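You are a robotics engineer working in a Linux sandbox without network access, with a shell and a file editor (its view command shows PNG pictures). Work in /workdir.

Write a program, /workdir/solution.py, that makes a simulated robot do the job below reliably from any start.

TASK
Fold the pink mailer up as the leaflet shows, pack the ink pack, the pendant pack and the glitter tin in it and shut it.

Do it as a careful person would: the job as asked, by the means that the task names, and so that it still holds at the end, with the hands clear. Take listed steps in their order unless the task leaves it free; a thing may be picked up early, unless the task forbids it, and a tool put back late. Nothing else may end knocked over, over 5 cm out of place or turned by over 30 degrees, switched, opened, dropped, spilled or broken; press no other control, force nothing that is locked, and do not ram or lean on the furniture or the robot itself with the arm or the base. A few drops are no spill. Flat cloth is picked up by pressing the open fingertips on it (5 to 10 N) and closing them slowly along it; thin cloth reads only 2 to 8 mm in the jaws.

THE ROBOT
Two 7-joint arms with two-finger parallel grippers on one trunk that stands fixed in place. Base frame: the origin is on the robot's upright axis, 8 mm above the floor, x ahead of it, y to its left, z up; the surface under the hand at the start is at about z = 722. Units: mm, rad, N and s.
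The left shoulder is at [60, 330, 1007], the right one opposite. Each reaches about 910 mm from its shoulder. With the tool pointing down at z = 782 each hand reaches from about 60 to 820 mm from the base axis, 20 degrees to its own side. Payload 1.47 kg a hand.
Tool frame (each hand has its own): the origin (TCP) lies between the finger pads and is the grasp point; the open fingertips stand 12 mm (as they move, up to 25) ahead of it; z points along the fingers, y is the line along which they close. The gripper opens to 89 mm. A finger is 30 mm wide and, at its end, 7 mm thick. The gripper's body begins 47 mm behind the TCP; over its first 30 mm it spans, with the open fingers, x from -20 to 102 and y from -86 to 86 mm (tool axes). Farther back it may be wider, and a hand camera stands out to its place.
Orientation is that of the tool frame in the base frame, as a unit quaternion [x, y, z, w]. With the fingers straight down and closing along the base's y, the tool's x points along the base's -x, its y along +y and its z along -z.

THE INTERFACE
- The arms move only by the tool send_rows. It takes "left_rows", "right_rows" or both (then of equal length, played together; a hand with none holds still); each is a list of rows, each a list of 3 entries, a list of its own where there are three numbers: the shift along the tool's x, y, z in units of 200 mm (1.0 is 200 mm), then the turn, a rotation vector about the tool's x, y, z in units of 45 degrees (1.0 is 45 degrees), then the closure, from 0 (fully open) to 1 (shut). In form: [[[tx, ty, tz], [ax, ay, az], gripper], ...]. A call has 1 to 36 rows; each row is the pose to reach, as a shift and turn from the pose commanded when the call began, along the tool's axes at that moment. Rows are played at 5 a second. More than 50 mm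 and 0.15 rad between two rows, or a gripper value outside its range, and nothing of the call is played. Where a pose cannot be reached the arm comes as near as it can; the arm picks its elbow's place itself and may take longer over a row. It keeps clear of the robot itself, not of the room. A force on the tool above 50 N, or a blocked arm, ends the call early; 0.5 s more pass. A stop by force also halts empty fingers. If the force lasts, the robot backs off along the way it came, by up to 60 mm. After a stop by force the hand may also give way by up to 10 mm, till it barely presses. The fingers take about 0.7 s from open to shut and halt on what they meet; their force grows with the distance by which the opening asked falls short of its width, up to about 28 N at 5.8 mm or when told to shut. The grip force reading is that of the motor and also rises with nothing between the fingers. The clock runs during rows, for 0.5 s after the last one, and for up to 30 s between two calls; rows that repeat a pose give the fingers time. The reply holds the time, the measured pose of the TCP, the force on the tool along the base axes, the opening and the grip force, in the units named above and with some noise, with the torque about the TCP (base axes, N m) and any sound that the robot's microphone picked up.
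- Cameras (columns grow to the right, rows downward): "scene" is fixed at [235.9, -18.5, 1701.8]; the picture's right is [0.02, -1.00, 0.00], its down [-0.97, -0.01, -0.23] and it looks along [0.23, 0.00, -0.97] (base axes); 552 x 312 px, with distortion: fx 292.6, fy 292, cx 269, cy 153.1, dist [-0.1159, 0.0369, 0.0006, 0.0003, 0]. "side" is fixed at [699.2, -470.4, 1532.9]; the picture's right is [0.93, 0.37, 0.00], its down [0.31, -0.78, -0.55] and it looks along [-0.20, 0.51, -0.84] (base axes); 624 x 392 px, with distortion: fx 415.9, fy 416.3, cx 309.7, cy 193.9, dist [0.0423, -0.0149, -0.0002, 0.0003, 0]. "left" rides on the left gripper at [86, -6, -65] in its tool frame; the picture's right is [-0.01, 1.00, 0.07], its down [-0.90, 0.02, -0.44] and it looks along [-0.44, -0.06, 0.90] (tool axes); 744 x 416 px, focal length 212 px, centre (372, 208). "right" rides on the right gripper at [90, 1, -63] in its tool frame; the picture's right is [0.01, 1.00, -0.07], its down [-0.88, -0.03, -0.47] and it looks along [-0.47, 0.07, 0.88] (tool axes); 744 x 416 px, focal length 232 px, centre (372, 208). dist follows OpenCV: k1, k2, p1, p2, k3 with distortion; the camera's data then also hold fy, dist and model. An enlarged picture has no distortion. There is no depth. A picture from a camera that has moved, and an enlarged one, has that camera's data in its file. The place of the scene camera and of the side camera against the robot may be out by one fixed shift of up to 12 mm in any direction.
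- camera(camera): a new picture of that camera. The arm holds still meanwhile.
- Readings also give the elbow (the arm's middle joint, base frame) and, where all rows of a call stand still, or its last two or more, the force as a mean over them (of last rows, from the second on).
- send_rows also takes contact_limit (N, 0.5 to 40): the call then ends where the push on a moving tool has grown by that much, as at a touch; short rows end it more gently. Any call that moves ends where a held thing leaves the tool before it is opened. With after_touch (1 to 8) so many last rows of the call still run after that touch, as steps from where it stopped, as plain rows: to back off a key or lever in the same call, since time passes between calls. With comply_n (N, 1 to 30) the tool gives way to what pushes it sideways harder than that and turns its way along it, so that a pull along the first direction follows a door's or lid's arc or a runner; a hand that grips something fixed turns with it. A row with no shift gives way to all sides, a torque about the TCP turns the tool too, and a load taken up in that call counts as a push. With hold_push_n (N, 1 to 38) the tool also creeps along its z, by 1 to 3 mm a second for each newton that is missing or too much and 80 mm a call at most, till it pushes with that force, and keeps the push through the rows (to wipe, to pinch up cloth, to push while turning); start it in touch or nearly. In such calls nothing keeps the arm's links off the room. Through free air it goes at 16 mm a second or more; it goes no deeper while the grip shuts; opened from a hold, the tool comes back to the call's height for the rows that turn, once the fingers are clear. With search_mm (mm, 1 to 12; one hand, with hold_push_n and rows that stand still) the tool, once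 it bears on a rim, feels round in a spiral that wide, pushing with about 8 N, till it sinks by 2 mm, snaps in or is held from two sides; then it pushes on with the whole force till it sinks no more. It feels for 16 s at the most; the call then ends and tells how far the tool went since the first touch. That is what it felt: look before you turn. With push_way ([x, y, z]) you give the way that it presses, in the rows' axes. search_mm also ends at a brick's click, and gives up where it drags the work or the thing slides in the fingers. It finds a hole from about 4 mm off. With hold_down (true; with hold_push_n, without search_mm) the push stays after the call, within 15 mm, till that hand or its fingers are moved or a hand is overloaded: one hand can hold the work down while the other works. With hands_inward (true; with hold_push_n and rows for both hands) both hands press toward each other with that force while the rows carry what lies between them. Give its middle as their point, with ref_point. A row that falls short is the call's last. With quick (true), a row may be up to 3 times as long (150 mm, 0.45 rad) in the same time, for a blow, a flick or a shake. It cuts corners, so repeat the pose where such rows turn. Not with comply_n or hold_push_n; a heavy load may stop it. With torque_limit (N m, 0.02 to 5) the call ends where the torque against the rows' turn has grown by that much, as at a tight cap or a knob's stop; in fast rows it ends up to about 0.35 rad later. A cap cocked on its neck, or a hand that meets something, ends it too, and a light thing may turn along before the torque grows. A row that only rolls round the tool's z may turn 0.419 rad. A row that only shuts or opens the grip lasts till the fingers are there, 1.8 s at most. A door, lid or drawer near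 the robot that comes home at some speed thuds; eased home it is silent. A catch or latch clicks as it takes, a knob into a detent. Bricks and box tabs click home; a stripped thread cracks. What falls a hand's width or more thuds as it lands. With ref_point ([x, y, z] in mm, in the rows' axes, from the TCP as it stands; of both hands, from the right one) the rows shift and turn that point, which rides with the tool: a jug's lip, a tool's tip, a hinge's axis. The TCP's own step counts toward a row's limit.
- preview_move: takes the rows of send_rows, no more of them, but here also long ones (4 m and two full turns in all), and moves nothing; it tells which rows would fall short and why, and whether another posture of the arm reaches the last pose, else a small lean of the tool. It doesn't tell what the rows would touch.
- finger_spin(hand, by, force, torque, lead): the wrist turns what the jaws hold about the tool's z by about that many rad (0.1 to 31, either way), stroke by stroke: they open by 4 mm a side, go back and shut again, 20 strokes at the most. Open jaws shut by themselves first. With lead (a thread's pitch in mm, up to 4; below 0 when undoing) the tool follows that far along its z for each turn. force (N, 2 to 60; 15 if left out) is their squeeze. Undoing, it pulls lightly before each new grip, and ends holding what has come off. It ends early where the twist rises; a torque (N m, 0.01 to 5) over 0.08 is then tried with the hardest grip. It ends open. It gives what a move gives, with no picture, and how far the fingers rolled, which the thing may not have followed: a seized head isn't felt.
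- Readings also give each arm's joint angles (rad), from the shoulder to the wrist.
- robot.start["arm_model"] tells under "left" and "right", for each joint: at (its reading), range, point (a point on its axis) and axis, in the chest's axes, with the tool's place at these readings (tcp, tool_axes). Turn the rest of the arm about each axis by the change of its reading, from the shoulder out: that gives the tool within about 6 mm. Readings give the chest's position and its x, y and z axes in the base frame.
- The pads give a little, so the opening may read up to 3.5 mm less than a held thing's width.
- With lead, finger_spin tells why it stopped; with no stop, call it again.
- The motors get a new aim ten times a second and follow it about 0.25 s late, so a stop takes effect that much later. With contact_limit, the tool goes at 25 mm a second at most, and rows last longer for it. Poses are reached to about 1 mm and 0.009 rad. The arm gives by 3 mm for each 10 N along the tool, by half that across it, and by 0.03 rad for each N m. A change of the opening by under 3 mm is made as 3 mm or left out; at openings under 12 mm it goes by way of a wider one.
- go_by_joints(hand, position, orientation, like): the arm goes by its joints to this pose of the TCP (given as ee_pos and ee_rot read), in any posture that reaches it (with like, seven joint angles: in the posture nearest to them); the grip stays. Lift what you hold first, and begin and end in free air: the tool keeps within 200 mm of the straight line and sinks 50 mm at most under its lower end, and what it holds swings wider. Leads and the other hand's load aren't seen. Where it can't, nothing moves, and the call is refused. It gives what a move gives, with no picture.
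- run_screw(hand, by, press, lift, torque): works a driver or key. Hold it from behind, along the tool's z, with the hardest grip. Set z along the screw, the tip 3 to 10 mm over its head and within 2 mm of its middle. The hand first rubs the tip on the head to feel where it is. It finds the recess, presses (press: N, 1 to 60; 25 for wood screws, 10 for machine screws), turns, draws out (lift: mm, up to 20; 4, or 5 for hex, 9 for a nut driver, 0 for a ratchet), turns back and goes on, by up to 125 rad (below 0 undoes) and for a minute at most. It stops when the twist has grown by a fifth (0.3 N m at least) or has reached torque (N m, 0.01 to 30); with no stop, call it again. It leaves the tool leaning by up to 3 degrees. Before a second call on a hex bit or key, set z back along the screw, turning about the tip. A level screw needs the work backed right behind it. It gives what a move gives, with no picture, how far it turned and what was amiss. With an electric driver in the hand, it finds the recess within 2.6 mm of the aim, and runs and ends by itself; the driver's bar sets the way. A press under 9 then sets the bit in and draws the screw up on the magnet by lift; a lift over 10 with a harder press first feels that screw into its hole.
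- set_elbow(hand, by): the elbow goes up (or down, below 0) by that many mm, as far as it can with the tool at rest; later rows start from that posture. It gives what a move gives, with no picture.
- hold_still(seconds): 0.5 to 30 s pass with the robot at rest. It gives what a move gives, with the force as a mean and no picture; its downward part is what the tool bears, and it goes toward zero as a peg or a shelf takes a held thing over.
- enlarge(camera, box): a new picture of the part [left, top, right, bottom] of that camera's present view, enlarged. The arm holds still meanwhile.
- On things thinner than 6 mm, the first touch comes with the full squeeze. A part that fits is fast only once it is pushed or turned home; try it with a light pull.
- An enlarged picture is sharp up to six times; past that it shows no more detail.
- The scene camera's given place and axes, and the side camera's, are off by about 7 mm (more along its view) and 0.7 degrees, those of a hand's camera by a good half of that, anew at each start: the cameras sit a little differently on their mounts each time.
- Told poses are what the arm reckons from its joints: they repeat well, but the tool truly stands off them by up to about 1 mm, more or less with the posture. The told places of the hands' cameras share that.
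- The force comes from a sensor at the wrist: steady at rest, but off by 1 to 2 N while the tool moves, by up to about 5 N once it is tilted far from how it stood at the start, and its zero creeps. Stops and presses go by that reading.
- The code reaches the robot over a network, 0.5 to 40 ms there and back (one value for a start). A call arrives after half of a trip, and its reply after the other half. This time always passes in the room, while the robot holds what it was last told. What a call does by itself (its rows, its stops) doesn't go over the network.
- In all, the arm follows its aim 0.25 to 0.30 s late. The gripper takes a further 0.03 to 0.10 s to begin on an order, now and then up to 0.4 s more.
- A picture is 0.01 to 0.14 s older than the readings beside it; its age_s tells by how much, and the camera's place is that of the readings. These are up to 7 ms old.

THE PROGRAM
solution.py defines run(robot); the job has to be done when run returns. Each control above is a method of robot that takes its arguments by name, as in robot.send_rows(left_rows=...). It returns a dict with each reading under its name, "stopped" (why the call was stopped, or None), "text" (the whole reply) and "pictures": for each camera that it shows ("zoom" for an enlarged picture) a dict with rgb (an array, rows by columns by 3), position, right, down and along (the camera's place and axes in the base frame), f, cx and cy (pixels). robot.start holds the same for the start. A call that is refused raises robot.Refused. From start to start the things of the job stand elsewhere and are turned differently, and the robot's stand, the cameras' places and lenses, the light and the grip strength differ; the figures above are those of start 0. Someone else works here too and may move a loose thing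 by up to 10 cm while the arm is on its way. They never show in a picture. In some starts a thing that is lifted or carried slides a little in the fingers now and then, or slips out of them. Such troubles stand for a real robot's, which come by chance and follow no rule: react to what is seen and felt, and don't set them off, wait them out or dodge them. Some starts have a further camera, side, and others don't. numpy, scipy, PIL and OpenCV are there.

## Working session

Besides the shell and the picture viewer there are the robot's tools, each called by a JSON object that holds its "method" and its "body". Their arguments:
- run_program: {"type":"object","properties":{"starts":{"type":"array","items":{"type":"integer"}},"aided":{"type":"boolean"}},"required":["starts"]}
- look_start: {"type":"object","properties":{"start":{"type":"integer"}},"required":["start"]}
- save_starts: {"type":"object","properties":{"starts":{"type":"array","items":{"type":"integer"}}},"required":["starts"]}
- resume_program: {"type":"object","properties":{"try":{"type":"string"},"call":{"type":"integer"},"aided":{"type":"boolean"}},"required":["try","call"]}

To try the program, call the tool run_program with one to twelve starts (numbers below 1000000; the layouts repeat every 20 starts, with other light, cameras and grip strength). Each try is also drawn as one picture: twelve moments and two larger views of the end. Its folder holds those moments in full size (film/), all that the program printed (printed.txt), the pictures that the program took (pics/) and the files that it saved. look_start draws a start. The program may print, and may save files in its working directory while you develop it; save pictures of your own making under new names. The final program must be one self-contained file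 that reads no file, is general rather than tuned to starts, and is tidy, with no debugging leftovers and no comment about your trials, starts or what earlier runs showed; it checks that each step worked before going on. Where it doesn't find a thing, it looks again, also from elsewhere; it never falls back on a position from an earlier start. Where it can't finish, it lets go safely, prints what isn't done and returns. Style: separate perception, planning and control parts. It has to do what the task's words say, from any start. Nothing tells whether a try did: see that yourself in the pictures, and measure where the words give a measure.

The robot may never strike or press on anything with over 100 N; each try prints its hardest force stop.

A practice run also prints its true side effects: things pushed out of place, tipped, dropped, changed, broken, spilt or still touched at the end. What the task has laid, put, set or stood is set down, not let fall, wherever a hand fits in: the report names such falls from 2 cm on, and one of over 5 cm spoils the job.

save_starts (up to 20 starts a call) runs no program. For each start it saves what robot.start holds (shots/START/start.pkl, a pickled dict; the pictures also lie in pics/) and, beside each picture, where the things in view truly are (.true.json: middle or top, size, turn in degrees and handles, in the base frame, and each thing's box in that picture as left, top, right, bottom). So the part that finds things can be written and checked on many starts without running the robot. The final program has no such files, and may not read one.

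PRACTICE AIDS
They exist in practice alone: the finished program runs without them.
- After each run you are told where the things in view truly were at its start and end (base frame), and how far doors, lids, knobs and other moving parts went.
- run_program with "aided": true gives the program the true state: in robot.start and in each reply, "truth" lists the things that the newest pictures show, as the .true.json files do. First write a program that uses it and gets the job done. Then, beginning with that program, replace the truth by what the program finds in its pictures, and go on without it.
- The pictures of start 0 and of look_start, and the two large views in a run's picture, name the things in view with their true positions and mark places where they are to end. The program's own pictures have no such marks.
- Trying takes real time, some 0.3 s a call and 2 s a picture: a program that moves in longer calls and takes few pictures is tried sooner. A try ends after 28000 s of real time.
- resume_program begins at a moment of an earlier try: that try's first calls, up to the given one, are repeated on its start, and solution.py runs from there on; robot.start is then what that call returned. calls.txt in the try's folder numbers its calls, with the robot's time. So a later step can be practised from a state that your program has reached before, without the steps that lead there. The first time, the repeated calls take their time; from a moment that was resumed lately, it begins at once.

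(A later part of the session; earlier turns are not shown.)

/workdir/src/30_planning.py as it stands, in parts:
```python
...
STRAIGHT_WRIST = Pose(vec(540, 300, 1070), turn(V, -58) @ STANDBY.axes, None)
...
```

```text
truly, at the start (base frame, mm): pink mailer middle [390.0, 30.0, 728.0], turned -95.0 degrees; ink pack middle [608.0, -218.0, 735.0], turned -51.0 degrees; pink mailer inside top [394.0, 30.0, 729.0], turned -95.0 degrees; pendant pack middle [758.0, 180.0, 734.0], turned 107.0 degrees; glitter tin middle [527.0, 275.0, 735.0], turned -102.0 degrees; pink mailer right lid wing middle [588.0, -117.0, 728.0], turned to 0.0 degrees (shut 90.0, open 0.0); pink mailer right back ear middle [480.0, -121.0, 728.0], turned to 0.0 degrees (shut 90.0, open 0.0); pink mailer left outer wall middle [403.0, 177.0, 728.0], turned to 0.0 degrees (shut 90.0, open 0.0); pink mailer left wall top middle [407.0, 214.0, 728.0], turned to 0.0 degrees (shut 90.0, open 0.0); pink mailer left inner wall middle [410.0, 251.0, 728.0], turned to 0.0 degrees (shut 90.0, open 0.0); pink mailer left back ear middle [507.0, 162.0, 728.0], turned to 0.0 degrees (shut 90.0, open 0.0); pink mailer lid middle [598.0, 11.0, 728.0], turned to -0.0 degrees (shut 90.0, open 0.0); pink mailer right inner wall middle [369.0, -191.0, 728.0], turned to 0.0 degrees (shut 90.0, open 0.0); pink mailer right wall top middle [372.0, -154.0, 728.0], turned to 0.0 degrees (shut 90.0, open 0.0); pink mailer left front ear middle [299.0, 181.0, 728.0], turned to -0.0 degrees (shut 90.0, open 0.0); pink mailer right outer wall middle [376.0, -117.0, 728.0], turned to 0.0 degrees (shut 90.0, open 0.0)
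truly, at the end (base frame, mm): pink mailer middle [444.0, 20.0, 728.0], turned -94.0 degrees; ink pack middle [438.0, -17.0, 738.0], turned -4.0 degrees; pink mailer inside top [448.0, 20.0, 729.0], turned -94.0 degrees; pendant pack middle [473.0, 51.0, 737.0], turned 177.0 degrees; glitter tin middle [415.0, 57.0, 738.0], turned -45.0 degrees; pink mailer left wall top middle [451.0, 130.0, 796.0], turned to 91.3 degrees (shut 90.0, open 0.0); pink mailer right wall top middle [437.0, -90.0, 796.0], turned to 88.9 degrees (shut 90.0, open 0.0); pink mailer left outer wall middle [451.0, 133.0, 762.0], turned to 89.6 degrees (shut 90.0, open 0.0); pink mailer left front ear middle [412.0, 133.0, 761.0], turned to 89.6 degrees (shut 90.0, open 0.0); pink mailer left inner wall middle [451.0, 126.0, 762.0], turned to 88.1 degrees (shut 90.0, open 0.0); pink mailer left lid wing middle [449.0, 118.0, 768.0], turned to 97.8 degrees (shut 90.0, open 0.0); pink mailer right outer wall middle [436.0, -93.0, 762.0], turned to 89.6 degrees (shut 90.0, open 0.0); pink mailer right front ear middle [397.0, -87.0, 761.0], turned to 89.6 degrees (shut 90.0, open 0.0); pink mailer right inner wall middle [437.0, -86.0, 762.0], turned to 90.5 degrees (shut 90.0, open 0.0); pink mailer right lid wing middle [437.0, -78.0, 768.0], turned to 97.9 degrees (shut 90.0, open 0.0); pink mailer left back ear middle [489.0, 128.0, 760.0], turned to 89.6 degrees (shut 90.0, open 0.0)
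truly, parts that move: pink mailer right lid wing turns from 90 (shut) to 0 (open) degrees: 0 at the start, 0 to 167.7 on the way, 97.9 at the end; pink mailer right back ear turns from 90 (shut) to 0 (open) degrees: 0 at the start, -9.7 to 163.6 on the way, 89.6 at the end; pink mailer left outer wall turns from 90 (shut) to 0 (open) degrees: 0 at the start, 0 to 90.4 on the way, 89.6 at the end; pink mailer left wall top turns from 90 (shut) to 0 (open) degrees: 0 at the start, -0.2 to 92.3 on the way, 91.3 at the end; pink mailer left inner wall turns from 90 (shut) to 0 (open) degrees: 0 at the start, 0 to 108.7 on the way, 88.1 at the end; pink mailer left back ear turns from 90 (shut) to 0 (open) degrees: 0 at the start, -9.7 to 165 on the way, 89.6 at the end; pink mailer lid turns from 90 (shut) to 0 (open) degrees: -0 at the start, -1.3 to 90.8 on the way, 90.8 at the end; pink mailer right inner wall turns from 90 (shut) to 0 (open) degrees: 0 at the start, 0 to 109.3 on the way, 90.5 at the end
The mailer is folded, packed and shut.

start 75: the program ran to its end; ended at 561 s after 429 calls; force stops 0; side effects: none; picture: runs/056_start75/film.png
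truly, at the start (base frame, mm): pink mailer middle [459.0, -84.0, 725.0], turned -69.0 degrees; ink pack middle [740.0, -228.0, 732.0], turned 148.0 degrees; pink mailer inside top [463.0, -83.0, 726.0], turned -69.0 degrees; pendant pack middle [733.0, 229.0, 732.0], turned 35.0 degrees; glitter tin middle [501.0, 207.0, 731.0], turned 138.0 degrees; pink mailer left inner wall middle [378.0, 122.0, 725.0], turned to 0.0 degrees (shut 90.0, open 0.0); pink mailer left back ear middle [504.0, 86.0, 725.0], turned to 0.0 degrees (shut 90.0, open 0.0); pink mailer left wall top middle [392.0, 88.0, 725.0], turned to 0.0 degrees (shut 90.0, open 0.0); pink mailer left outer wall middle [405.0, 53.0, 725.0], turned to 0.0 degrees (shut 90.0, open 0.0); pink mailer left lid wing middle [609.0, 112.0, 725.0], turned to 0.0 degrees (shut 90.0, open 0.0); pink mailer right front ear middle [414.0, -255.0, 725.0], turned to -0.0 degrees (shut 90.0, open 0.0); pink mailer front wall middle [361.0, -123.0, 725.0], turned to 0.0 degrees (shut 90.0, open 0.0); pink mailer right outer wall middle [513.0, -222.0, 725.0], turned to 0.0 degrees (shut 90.0, open 0.0); pink mailer right wall top middle [526.0, -256.0, 725.0], turned to 0.0 degrees (shut 90.0, open 0.0); pink mailer right inner wall middle [540.0, -291.0, 725.0], turned to 0.0 degrees (shut 90.0, open 0.0); pink mailer left front ear middle [310.0, 10.0, 725.0], turned to -0.0 degrees (shut 90.0, open 0.0)
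truly, at the end (base frame, mm): pink mailer middle [477.0, -78.0, 725.0], turned -87.0 degrees; ink pack middle [474.0, -114.0, 735.0], turned -176.0 degrees; pink mailer inside top [481.0, -78.0, 726.0], turned -87.0 degrees; pendant pack middle [503.0, -40.0, 735.0], turned 94.0 degrees; glitter tin middle [445.0, -41.0, 734.0], turned 172.0 degrees; pink mailer right wall top middle [484.0, -188.0, 793.0], turned to 92.5 degrees (shut 90.0, open 0.0); pink mailer left wall top middle [471.0, 32.0, 793.0], turned to 87.6 degrees (shut 90.0, open 0.0); pink mailer right outer wall middle [484.0, -192.0, 759.0], turned to 89.6 degrees (shut 90.0, open 0.0); pink mailer right front ear middle [445.0, -191.0, 758.0], turned to 89.6 degrees (shut 90.0, open 0.0); pink mailer left front ear middle [432.0, 29.0, 758.0], turned to 89.6 degrees (shut 90.0, open 0.0); pink mailer right inner wall middle [484.0, -185.0, 759.0], turned to 86.9 degrees (shut 90.0, open 0.0); pink mailer right lid wing middle [483.0, -176.0, 765.0], turned to 98.5 degrees (shut 90.0, open 0.0); pink mailer left outer wall middle [471.0, 35.0, 759.0], turned to 89.6 degrees (shut 90.0, open 0.0); pink mailer left lid wing middle [471.0, 21.0, 765.0], turned to 95.5 degrees (shut 90.0, open 0.0); pink mailer left inner wall middle [471.0, 28.0, 760.0], turned to 91.8 degrees (shut 90.0, open 0.0); pink mailer right back ear middle [522.0, -186.0, 757.0], turned to 89.6 degrees (shut 90.0, open 0.0)
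truly, parts that move: pink mailer left inner wall turns from 90 (shut) to 0 (open) degrees: 0 at the start, 0 to 107.5 on the way, 91.8 at the end; pink mailer left back ear turns from 90 (shut) to 0 (open) degrees: 0 at the start, -9.6 to 163.8 on the way, 89.6 at the end; pink mailer left wall top turns from 90 (shut) to 0 (open) degrees: 0 at the start, 0 to 88 on the way, 87.6 at the end; pink mailer left outer wall turns from 90 (shut) to 0 (open) degrees: 0 at the start, 0 to 90.4 on the way, 89.6 at the end; pink mailer left lid wing turns from 90 (shut) to 0 (open) degrees: 0 at the start, 0 to 163.7 on the way, 95.5 at the end; pink mailer right front ear turns from 90 (shut) to 0 (open) degrees: -0 at the start, -9.2 to 171.7 on the way, 89.6 at the end; pink mailer front wall turns from 90 (shut) to 0 (open) degrees: 0 at the start, 0 to 140.2 on the way, 89.2 at the end; pink mailer right outer wall turns from 90 (shut) to 0 (open) degrees: 0 at the start, 0 to 90.4 on the way, 89.6 at the end
The mailer is folded, packed and shut.

start 76: the program ran to its end; ended at 568 s after 425 calls; force stops 0; side effects: none; picture: runs/056_start76/film.png
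truly, at the start (base frame, mm): pink mailer middle [356.0, -7.0, 725.0], turned -91.0 degrees; ink pack middle [666.0, -235.0, 732.0], turned -160.0 degrees; pink mailer inside top [360.0, -7.0, 726.0], turned -91.0 degrees; pendant pack middle [704.0, 206.0, 732.0], turned 21.0 degrees; glitter tin middle [727.0, 114.0, 731.0], turned 80.0 degrees; pink mailer right back ear middle [457.0, -152.0, 725.0], turned to 0.0 degrees (shut 90.0, open 0.0); pink mailer right outer wall middle [353.0, -155.0, 725.0], turned to 0.0 degrees (shut 90.0, open 0.0); pink mailer right wall top middle [352.0, -192.0, 725.0], turned to 0.0 degrees (shut 90.0, open 0.0); pink mailer right lid wing middle [564.0, -139.0, 725.0], turned to 0.0 degrees (shut 90.0, open 0.0); pink mailer right inner wall middle [351.0, -229.0, 725.0], turned to 0.0 degrees (shut 90.0, open 0.0); pink mailer back wall middle [461.0, -9.0, 725.0], turned to -0.0 degrees (shut 90.0, open 0.0); pink mailer left inner wall middle [360.0, 214.0, 725.0], turned to 0.0 degrees (shut 90.0, open 0.0); pink mailer left wall top middle [359.0, 178.0, 725.0], turned to 0.0 degrees (shut 90.0, open 0.0); pink mailer left outer wall middle [359.0, 140.0, 725.0], turned to 0.0 degrees (shut 90.0, open 0.0); pink mailer left back ear middle [463.0, 133.0, 725.0], turned to 0.0 degrees (shut 90.0, open 0.0); pink mailer lid middle [565.0, -12.0, 725.0], turned to -0.0 degrees (shut 90.0, open 0.0)
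truly, at the end (base frame, mm): pink mailer middle [405.0, -11.0, 725.0], turned -95.0 degrees; ink pack middle [397.0, -48.0, 735.0], turned 174.0 degrees; pink mailer inside top [409.0, -12.0, 726.0], turned -95.0 degrees; pendant pack middle [435.0, 20.0, 735.0], turned -4.0 degrees; glitter tin middle [378.0, 26.0, 734.0], turned 167.0 degrees; pink mailer left wall top middle [414.0, 99.0, 793.0], turned to 91.3 degrees (shut 90.0, open 0.0); pink mailer right wall top middle [397.0, -121.0, 793.0], turned to 88.2 degrees (shut 90.0, open 0.0); pink mailer left outer wall middle [414.0, 102.0, 759.0], turned to 89.6 degrees (shut 90.0, open 0.0); pink mailer right outer wall middle [396.0, -124.0, 759.0], turned to 89.6 degrees (shut 90.0, open 0.0); pink mailer left front ear middle [375.0, 102.0, 758.0], turned to 89.6 degrees (shut 90.0, open 0.0); pink mailer right front ear middle [357.0, -118.0, 758.0], turned to 89.6 degrees (shut 90.0, open 0.0); pink mailer left inner wall middle [414.0, 95.0, 759.0], turned to 88.1 degrees (shut 90.0, open 0.0); pink mailer left lid wing middle [413.0, 87.0, 765.0], turned to 97.3 degrees (shut 90.0, open 0.0); pink mailer right inner wall middle [397.0, -117.0, 760.0], turned to 91.2 degrees (shut 90.0, open 0.0); pink mailer right lid wing middle [397.0, -110.0, 765.0], turned to 97.0 degrees (shut 90.0, open 0.0); pink mailer left back ear middle [452.0, 95.0, 757.0], turned to 89.6 degrees (shut 90.0, open 0.0)
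truly, parts that move: pink mailer right back ear turns from 90 (shut) to 0 (open) degrees: 0 at the start, -10.5 to 162.1 on the way, 89.6 at the end; pink mailer right outer wall turns from 90 (shut) to 0 (open) degrees: 0 at the start, 0 to 90.4 on the way, 89.6 at the end; pink mailer right wall top turns from 90 (shut) to 0 (open) degrees: 0 at the start, 0 to 90.7 on the way, 88.2 at the end; pink mailer right lid wing turns from 90 (shut) to 0 (open) degrees: 0 at the start, 0 to 163.3 on the way, 97 at the end; pink mailer right inner wall turns from 90 (shut) to 0 (open) degrees: 0 at the start, 0 to 110.3 on the way, 91.2 at the end; pink mailer back wall turns from 90 (shut) to 0 (open) degrees: -0 at the start, -0 to 143 on the way, 91.1 at the end; pink mailer left inner wall turns from 90 (shut) to 0 (open) degrees: 0 at the start, 0 to 109.3 on the way, 88.1 at the end; pink mailer left wall top turns from 90 (shut) to 0 (open) degrees: 0 at the start, -0.2 to 91.9 on the way, 91.3 at the end
The mailer is folded, packed and shut.

start 77: the program ran to its end; ended at 562 s after 424 calls; force stops 0; side effects: none; picture: runs/056_start77/film.png
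truly, at the start (base frame, mm): pink mailer middle [429.0, -114.0, 733.0], turned -78.0 degrees; ink pack middle [609.0, -369.0, 740.0], turned -159.0 degrees; pink mailer inside top [432.0, -113.0, 734.0], turned -78.0 degrees; pendant pack middle [710.0, 153.0, 739.0], turned 107.0 degrees; glitter tin middle [482.0, 176.0, 740.0], turned 16.0 degrees; pink mailer right wall top middle [466.0, -295.0, 733.0], turned to 0.0 degrees (shut 90.0, open 0.0); pink mailer right inner wall middle [473.0, -331.0, 733.0], turned to 0.0 degrees (shut 90.0, open 0.0); pink mailer right outer wall middle [458.0, -258.0, 733.0], turned to 0.0 degrees (shut 90.0, open 0.0); pink mailer right back ear middle [559.0, -233.0, 733.0], turned to 0.0 degrees (shut 90.0, open 0.0); pink mailer right front ear middle [355.0, -274.0, 733.0], turned to -0.0 degrees (shut 90.0, open 0.0); pink mailer left inner wall middle [384.0, 103.0, 733.0], turned to 0.0 degrees (shut 90.0, open 0.0); pink mailer left wall top middle [391.0, 67.0, 733.0], turned to 0.0 degrees (shut 90.0, open 0.0); pink mailer left back ear middle [502.0, 46.0, 733.0], turned to 0.0 degrees (shut 90.0, open 0.0); pink mailer left outer wall middle [399.0, 31.0, 733.0], turned to 0.0 degrees (shut 90.0, open 0.0); pink mailer right lid wing middle [661.0, -197.0, 733.0], turned to 0.0 degrees (shut 90.0, open 0.0); pink mailer back wall middle [532.0, -93.0, 733.0], turned to -0.0 degrees (shut 90.0, open 0.0)
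truly, at the end (base frame, mm): pink mailer middle [457.0, -106.0, 733.0], turned -88.0 degrees; ink pack middle [453.0, -142.0, 743.0], turned -177.0 degrees; pink mailer inside top [461.0, -106.0, 734.0], turned -88.0 degrees; pendant pack middle [484.0, -70.0, 742.0], turned -178.0 degrees; glitter tin middle [426.0, -71.0, 743.0], turned 48.0 degrees; pink mailer right wall top middle [461.0, -216.0, 801.0], turned to 92.4 degrees (shut 90.0, open 0.0); pink mailer left wall top middle [452.0, 4.0, 801.0], turned to 87.0 degrees (shut 90.0, open 0.0); pink mailer right outer wall middle [461.0, -219.0, 767.0], turned to 89.6 degrees (shut 90.0, open 0.0); pink mailer right front ear middle [422.0, -218.0, 766.0], turned to 89.6 degrees (shut 90.0, open 0.0); pink mailer right inner wall middle [461.0, -212.0, 767.0], turned to 87.0 degrees (shut 90.0, open 0.0); pink mailer right lid wing middle [460.0, -204.0, 773.0], turned to 99.4 degrees (shut 90.0, open 0.0); pink mailer left front ear middle [413.0, 2.0, 766.0], turned to 89.6 degrees (shut 90.0, open 0.0); pink mailer left outer wall middle [452.0, 8.0, 767.0], turned to 89.6 degrees (shut 90.0, open 0.0); pink mailer right back ear middle [500.0, -214.0, 765.0], turned to 89.6 degrees (shut 90.0, open 0.0); pink mailer left inner wall middle [452.0, 0.0, 768.0], turned to 92.4 degrees (shut 90.0, open 0.0); pink mailer left lid wing middle [452.0, -8.0, 773.0], turned to 99.8 degrees (shut 90.0, open 0.0)
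truly, parts that move: pink mailer right wall top turns from 90 (shut) to 0 (open) degrees: 0 at the start, -0.2 to 95.5 on the way, 92.4 at the end; pink mailer right inner wall turns from 90 (shut) to 0 (open) degrees: 0 at the start, 0 to 107 on the way, 87 at the end; pink mailer right outer wall turns from 90 (shut) to 0 (open) degrees: 0 at the start, 0 to 90.4 on the way, 89.6 at the end; pink mailer right back ear turns from 90 (shut) to 0 (open) degrees: 0 at the start, -10 to 163.1 on the way, 89.6 at the end; pink mailer right front ear turns from 90 (shut) to 0 (open) degrees: -0 at the start, -8.7 to 170.2 on the way, 89.6 at the end; pink mailer left inner wall turns from 90 (shut) to 0 (open) degrees: 0 at the start, 0 to 110.4 on the way, 92.4 at the end; pink mailer left wall top turns from 90 (shut) to 0 (open) degrees: 0 at the start, 0 to 88.1 on the way, 87 at the end; pink mailer left back ear turns from 90 (shut) to 0 (open) degrees: 0 at the start, -10 to 162.2 on the way, 89.6 at the end
The mailer is folded, packed and shut.
```

```bash
cd /workdir; cp -r src src_056
grep -h "out of reach\|passed its limit" runs/056*/log.txt | cut -c1-170; grep -h "LOOK crease_side" runs/056*/log.txt | sed 's/.*BW=[0-9/]*//' | paste -s | cut -c1-500; grep -c "SPOT" runs/056*/log.txt | paste -s; grep -h "LOOK" runs/056*/log.txt | grep -o "LOOK [a-z_]* c0.[0-5][0-9]" | sort | uniq -c
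```

```text
 LOW=42/40	 ROW=41/41	 ROW=42/40	 LOW=44/41	 ROW=42/40	 LOW=43/41	 LOW=43/41	 ROW=43/41	 LOW=42/40	 ROW=42/41	 LOW=43/40	 ROW=42/41	 LOW=43/41	 LOW=46/40 ROW=43/41	 ROW=43/41	 LOW=44/41	 LOW=42/40	 ROW=42/41	 ROW=42/41	 LOW=43/41	 LOW=43/41	 ROW=42/40	 ROW=41/40	 LOW=43/41
runs/056_start66/log.txt:33	runs/056_start67/log.txt:33	runs/056_start68/log.txt:30	runs/056_start69/log.txt:40	runs/056_start70/log.txt:27	runs/056_start71/log.txt:33	runs/056_start72/log.txt:33	runs/056_start73/log.txt:30	runs/056_start74/log.txt:33	runs/056_start75/log.txt:33	runs/056_start76/log.txt:36	runs/056_start77/log.txt:30
      1 LOOK find_things c0.59
```

View /workdir/runs/056_start69/film.png

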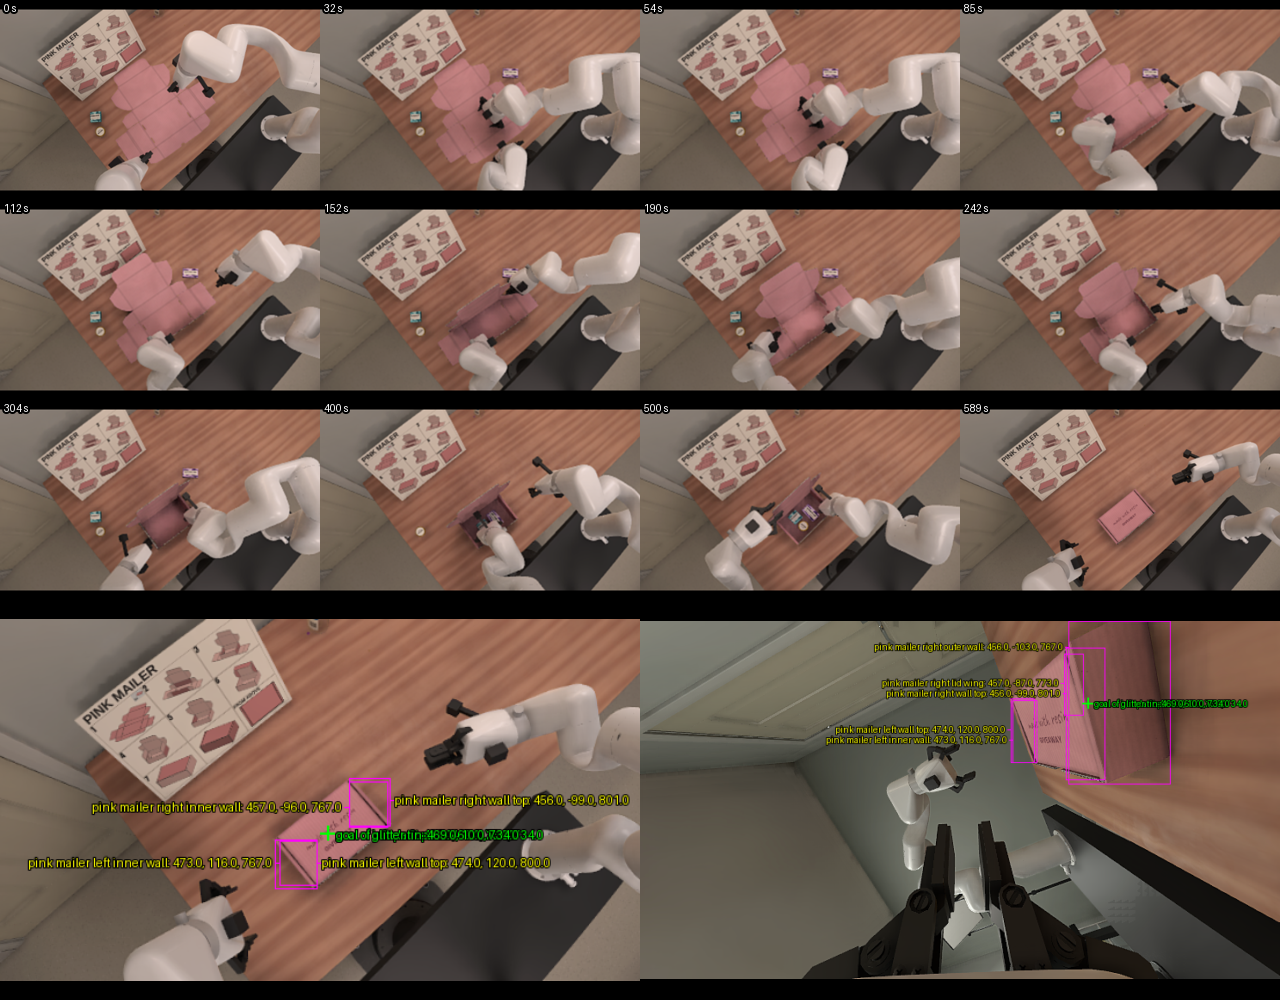

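```bash
cd /workdir; wc -l src/*.py; awk 'length>120{print FILENAME": "FNR": "length}' src/*.py
```

```text
   66 src/00_base.py
  155 src/10_model.py
  309 src/20_perception.py
  284 src/30_planning.py
  222 src/40_control.py
  541 src/50_job.py
 1577 total
src/20_perception.py: 50: 123
src/20_perception.py: 240: 123
src/20_perception.py: 286: 126
src/30_planning.py: 119: 131
src/30_planning.py: 133: 124
src/40_control.py: 15: 121
src/40_control.py: 57: 125
src/40_control.py: 143: 121
src/40_control.py: 157: 122
src/50_job.py: 245: 139
src/50_job.py: 369: 122
src/50_job.py: 389: 121
src/50_job.py: 400: 121
src/50_job.py: 516: 125
```

```bash
cd /workdir; cat src/00_base.py src/10_model.py
```

```text
"""Folds the pink mailer as its leaflet shows, packs three things in it and shuts it.

Parts: geometry, models, perception, planning, control, the job.
Lengths are in mm and angles in degrees. Most places are given in the mailer's frame: the origin
lies on the table under the middle of its floor, u points to the lid, v to the left and w up.
"""
import re
from collections import namedtuple
from contextlib import suppress
from itertools import combinations

import cv2
import numpy as np
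from scipy.spatial.transform import Rotation

# ======================================================================== geometry

U, V, W = np.eye(3)
HANDS = ("left", "right")
SIDE = {"left": 1, "right": -1}
OTHER = {"left": "right", "right": "left"}


class Trouble(Exception):
    """A step did not go as planned."""


def vec(*values):
    return np.array(values, float)


def sin(angle):
    return np.sin(np.radians(angle))


def cos(angle):
    return np.cos(np.radians(angle))


def wrap(angle, period=360):
    return (angle + period / 2) % period - period / 2


def bearing(way):
    return np.degrees(np.arctan2(way[1], way[0]))


def steps(first, last, size):
    """Evenly spaced values from first to last, at most size apart."""
    return np.linspace(first, last, int(np.ceil(abs(last - first) / size)) + 1)


def turn(axis, angle):
    """The rotation about a unit axis."""
    x, y, z = axis
    cross = np.array([[0, -z, y], [z, 0, -x], [-y, x, 0]], float)
    return np.eye(3) + sin(angle) * cross + (1 - cos(angle)) * cross @ cross


def rectangle(u0, u1, v0, v1):
    return [(u0, v0), (u1, v0), (u1, v1), (u0, v1)]


def raised(outline, height):
    """Plane points as points in space at one height."""
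    return np.c_[np.asarray(outline, float), np.full(len(outline), float(height))]
# ======================================================================== models

CARD = 3.0                   # thickness; the creases lie at half of it
FLOOR_U, FLOOR_V = 71.4, 113.3
WALL = 68.0                  # from crease to crease
RIM = WALL + CARD / 2        # height of the upper creases
EAR_V, WING_V = 110.0, 102.3
LID, LEDGE = 140.0, 6.6
PINK = (0.27, 0.085)         # red and blue against green, as logarithms


class Panel:
    """A flat convex piece of the blank that is creased to its parent."""

    def __init__(self, parent, pivot, axis, outline, creased):
        self.parent, self.pivot, self.axis = parent, vec(*pivot, CARD / 2), axis
        self.outline = np.array(outline, float)
        along = np.roll(self.outline, -1, 0) - self.outline
        outward = along[:, ::-1] * (1, -1) / np.linalg.norm(along, axis=1)[:, None]
        outward *= np.sign(((self.outline - self.outline.mean(0)) * outward).sum(1))[:, None]
        self.normals = np.vstack([W, -W, raised(outward, 0)])
        self.offsets = np.r_[CARD, 0, (outward * self.outline).sum(1)]
        self.is_cut = np.array([False, False] + [i not in creased for i in range(len(along))])
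        marks = []
        for corner, edge, normal in zip(self.outline, along, outward):
            length = np.linalg.norm(edge)
            count = int(length / 7)
            marks += [(*(corner + edge * (i + 0.5) / count), face, *(edge / length), 0, *normal, 0)
                      for i in range(count) for face in (0, CARD)]
        self.marks = np.reshape(marks, (-1, 3, 3))     # point, direction of its edge, outward

    def distance(self, points):
        """A lower bound of the points' distances from the panel, in the panel's frame."""
        return (points @ self.normals.T - self.offsets).max(1)


def make_panels():
    back, top = FLOOR_U + WALL, FLOOR_V + WALL
    tuck, inner = back + LID, top + LEDGE
    corner = [(tuck + 37.6 + 24 * sin(a), 74.3 + 24 * cos(a)) for a in (0, 30, 60, 90)]
    flap = [(tuck, -98.3), (tuck, 98.3)] + corner + [(u, -v) for u, v in corner[::-1]]
    ear = [(74, EAR_V), (137, EAR_V), (134, 153), (121, 177), (78, 177)]
    wing = [(274, WING_V), (141, WING_V), (150, 124), (165, 139), (183, 151), (200, 160.8), (251, 160.8)]
    panels = {
        "floor": Panel(None, (0, 0), W, rectangle(-FLOOR_U, FLOOR_U, -FLOOR_V, FLOOR_V), (0, 1, 2, 3)),
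        "front": Panel("floor", (-FLOOR_U, 0), V, rectangle(-139, -FLOOR_U, -EAR_V, EAR_V), (0, 1, 2)),
        "back": Panel("floor", (FLOOR_U, 0), -V, rectangle(FLOOR_U, back, -EAR_V, EAR_V), (0, 1, 2, 3)),
        "lid": Panel("back", (back, 0), -V, rectangle(back, tuck, -WING_V, WING_V), (0, 1, 2, 3)),
        "flap": Panel("lid", (tuck, 0), -V, flap, (0,)),
    }
    for hand, side in SIDE.items():
        for name, parent, v, outline, creased in (
                ("front ear", "front", EAR_V, np.multiply(ear, (-1, 1)), (0,)),
                ("back ear", "back", EAR_V, ear, (0,)),
                ("outer", "floor", FLOOR_V, rectangle(-71.8, 71.8, FLOOR_V, top), (0, 2)),
                ("ledge", hand + " outer", top, rectangle(-68.7, 68.7, top, inner), (0, 2)),
                ("inner", hand + " ledge", inner, [(-68.5, inner), (68.5, inner), (65.7, 254), (-65.7, 254)], (0,)),
                ("wing", "lid", WING_V, wing, (0,))):
            panels[f"{hand} {name}"] = Panel(parent, (0, side * v), side * U, np.multiply(outline, (1, side)), creased)
        wall = panels[hand + " inner"]
        wall.marks = wall.marks[abs(abs(wall.marks[:, 0, 0]) - 38) > 17]     # the tabs stand out here
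    return panels


PANELS = make_panels()
NOTHING, FACE, CUT = range(3)


class Mailer:
    """Where the mailer stands and how far each of its creases is bent."""

    def __init__(self, origin, yaw, bends=None):
        self.origin, self.yaw, self.axes = np.array(origin, float), yaw, turn(W, yaw)
        self.bends = dict.fromkeys(PANELS, 0.0) | (bends or {})

    def bent(self, bends):
        return Mailer(self.origin, self.yaw, self.bends | bends)

    def world(self, points):
        return self.origin + np.asarray(points) @ self.axes.T

    def local(self, points):
        return (points - self.origin) @ self.axes

    def contains(self, point):
        return bool((abs(self.local(point))[:2] < (FLOOR_U, FLOOR_V)).all())

    def frames(self):
        """For each panel the rotation and shift from the flat blank to the base frame."""
        frames = {None: (self.axes, self.origin)}
        for name, panel in PANELS.items():
            axes, shift = frames[panel.parent]
            bend = turn(panel.axis, self.bends[name])
            frames[name] = (axes @ bend, shift + axes @ (panel.pivot - bend @ panel.pivot))
        del frames[None]
        return frames

    def outlines(self):
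        return [raised(PANELS[name].outline, CARD / 2) @ axes.T + shift
                for name, (axes, shift) in self.frames().items()]

    def distance(self, points):
        return np.min([PANELS[name].distance((points - shift) @ axes)
                       for name, (axes, shift) in self.frames().items()], axis=0)

    def cast(self, eye, rays):
        """What each ray from the eye meets first, and after how many of its lengths."""
        depth, kind = np.full(len(rays), np.inf), np.full(len(rays), NOTHING)
        for name, (axes, shift) in self.frames().items():
            panel = PANELS[name]
            normals = panel.normals @ axes.T
            slope = normals @ rays.T + 1e-12
            meet = (panel.offsets - normals @ (eye - shift))[:, None] / slope
            entries = np.where(slope < 0, meet, -np.inf)
            entry = entries.max(0)
            hit = (entry > 0) & (entry < np.where(slope > 0, meet, np.inf).min(0)) & (entry < depth)
            depth[hit] = entry[hit]
            kind[hit] = np.where(panel.is_cut[entries[:, hit].argmax(0)], CUT, FACE)
        return kind, depth


# The face is what stands out from the table in a picture: length, width, corner radius and depth.
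# The tint is the colour of its print, and period the turn after which it looks the same.
Thing = namedtuple("Thing", "name length width face tint period")
THINGS = (Thing("ink pack", 77, 46.5, (77, 46.5, 1, 17), (0.12, 0.35), 180),
          Thing("pendant pack", 51.5, 51.5, (51.5, 51.5, 1, 17), (-0.33, 0.05), 90),
          Thing("glitter tin", 47.5, 47.5, (39, 39, 19.5, 0), (0.17, -0.45), 15))
THING_HEIGHT = 17.0

OPEN = 89.0                  # the jaws' full opening
TIP = 25.0                   # from the TCP to the shut fingertips
FINGER = 15.5                # half a finger's width
WRIST = (76, 272)            # from the shut fingertips to the wrist: across and along the tool
ARM = 625                    # from the shoulder to the wrist, nearly stretched


def setback(gap):
    """How far the fingertips draw back as the jaws open."""
    return 54.4 - np.sqrt(55 ** 2 - (gap / 2 - 8.5) ** 2)


def hand_blocks(gap):
    """The hand as blocks (x0, x1, y0, y1, z0, z1) in tool axes, from the shut fingertips."""
    half, z = gap / 2, -setback(gap)
    blocks = [(-21, 21, -32, 32, -100, -72), (-36, 36, -52, 52, -175, -100), (-57, -30, -22, 22, -143, -105),
              (30, 80, -7, 7, -125, -108), (72, 112, -20, 20, -125, -86), (-42, 42, -42, 42, -300, -175)]
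    finger = [(FINGER, half, half + 7, z - 12, z), (FINGER, half, half + 14, z - 40, z - 12),
              (FINGER, half + 2, half + 26, z - 54, z - 40), (FINGER, half + 8, half + 34, z - 68, z - 54),
              (11, 30, 52 + 0.8 * half, -115, -60 - 0.6 * half)]
    return blocks + [(-x, x, side * y0, side * y1, z0, z1) for x, y0, y1, z0, z1 in finger for side in (1, -1)]


def block_points(block, spacing=1000):
    grid = np.meshgrid(*(steps(low, high, spacing) for low, high in np.reshape(block, (3, 2))))
    return np.stack(grid, -1).reshape(-1, 3)
```

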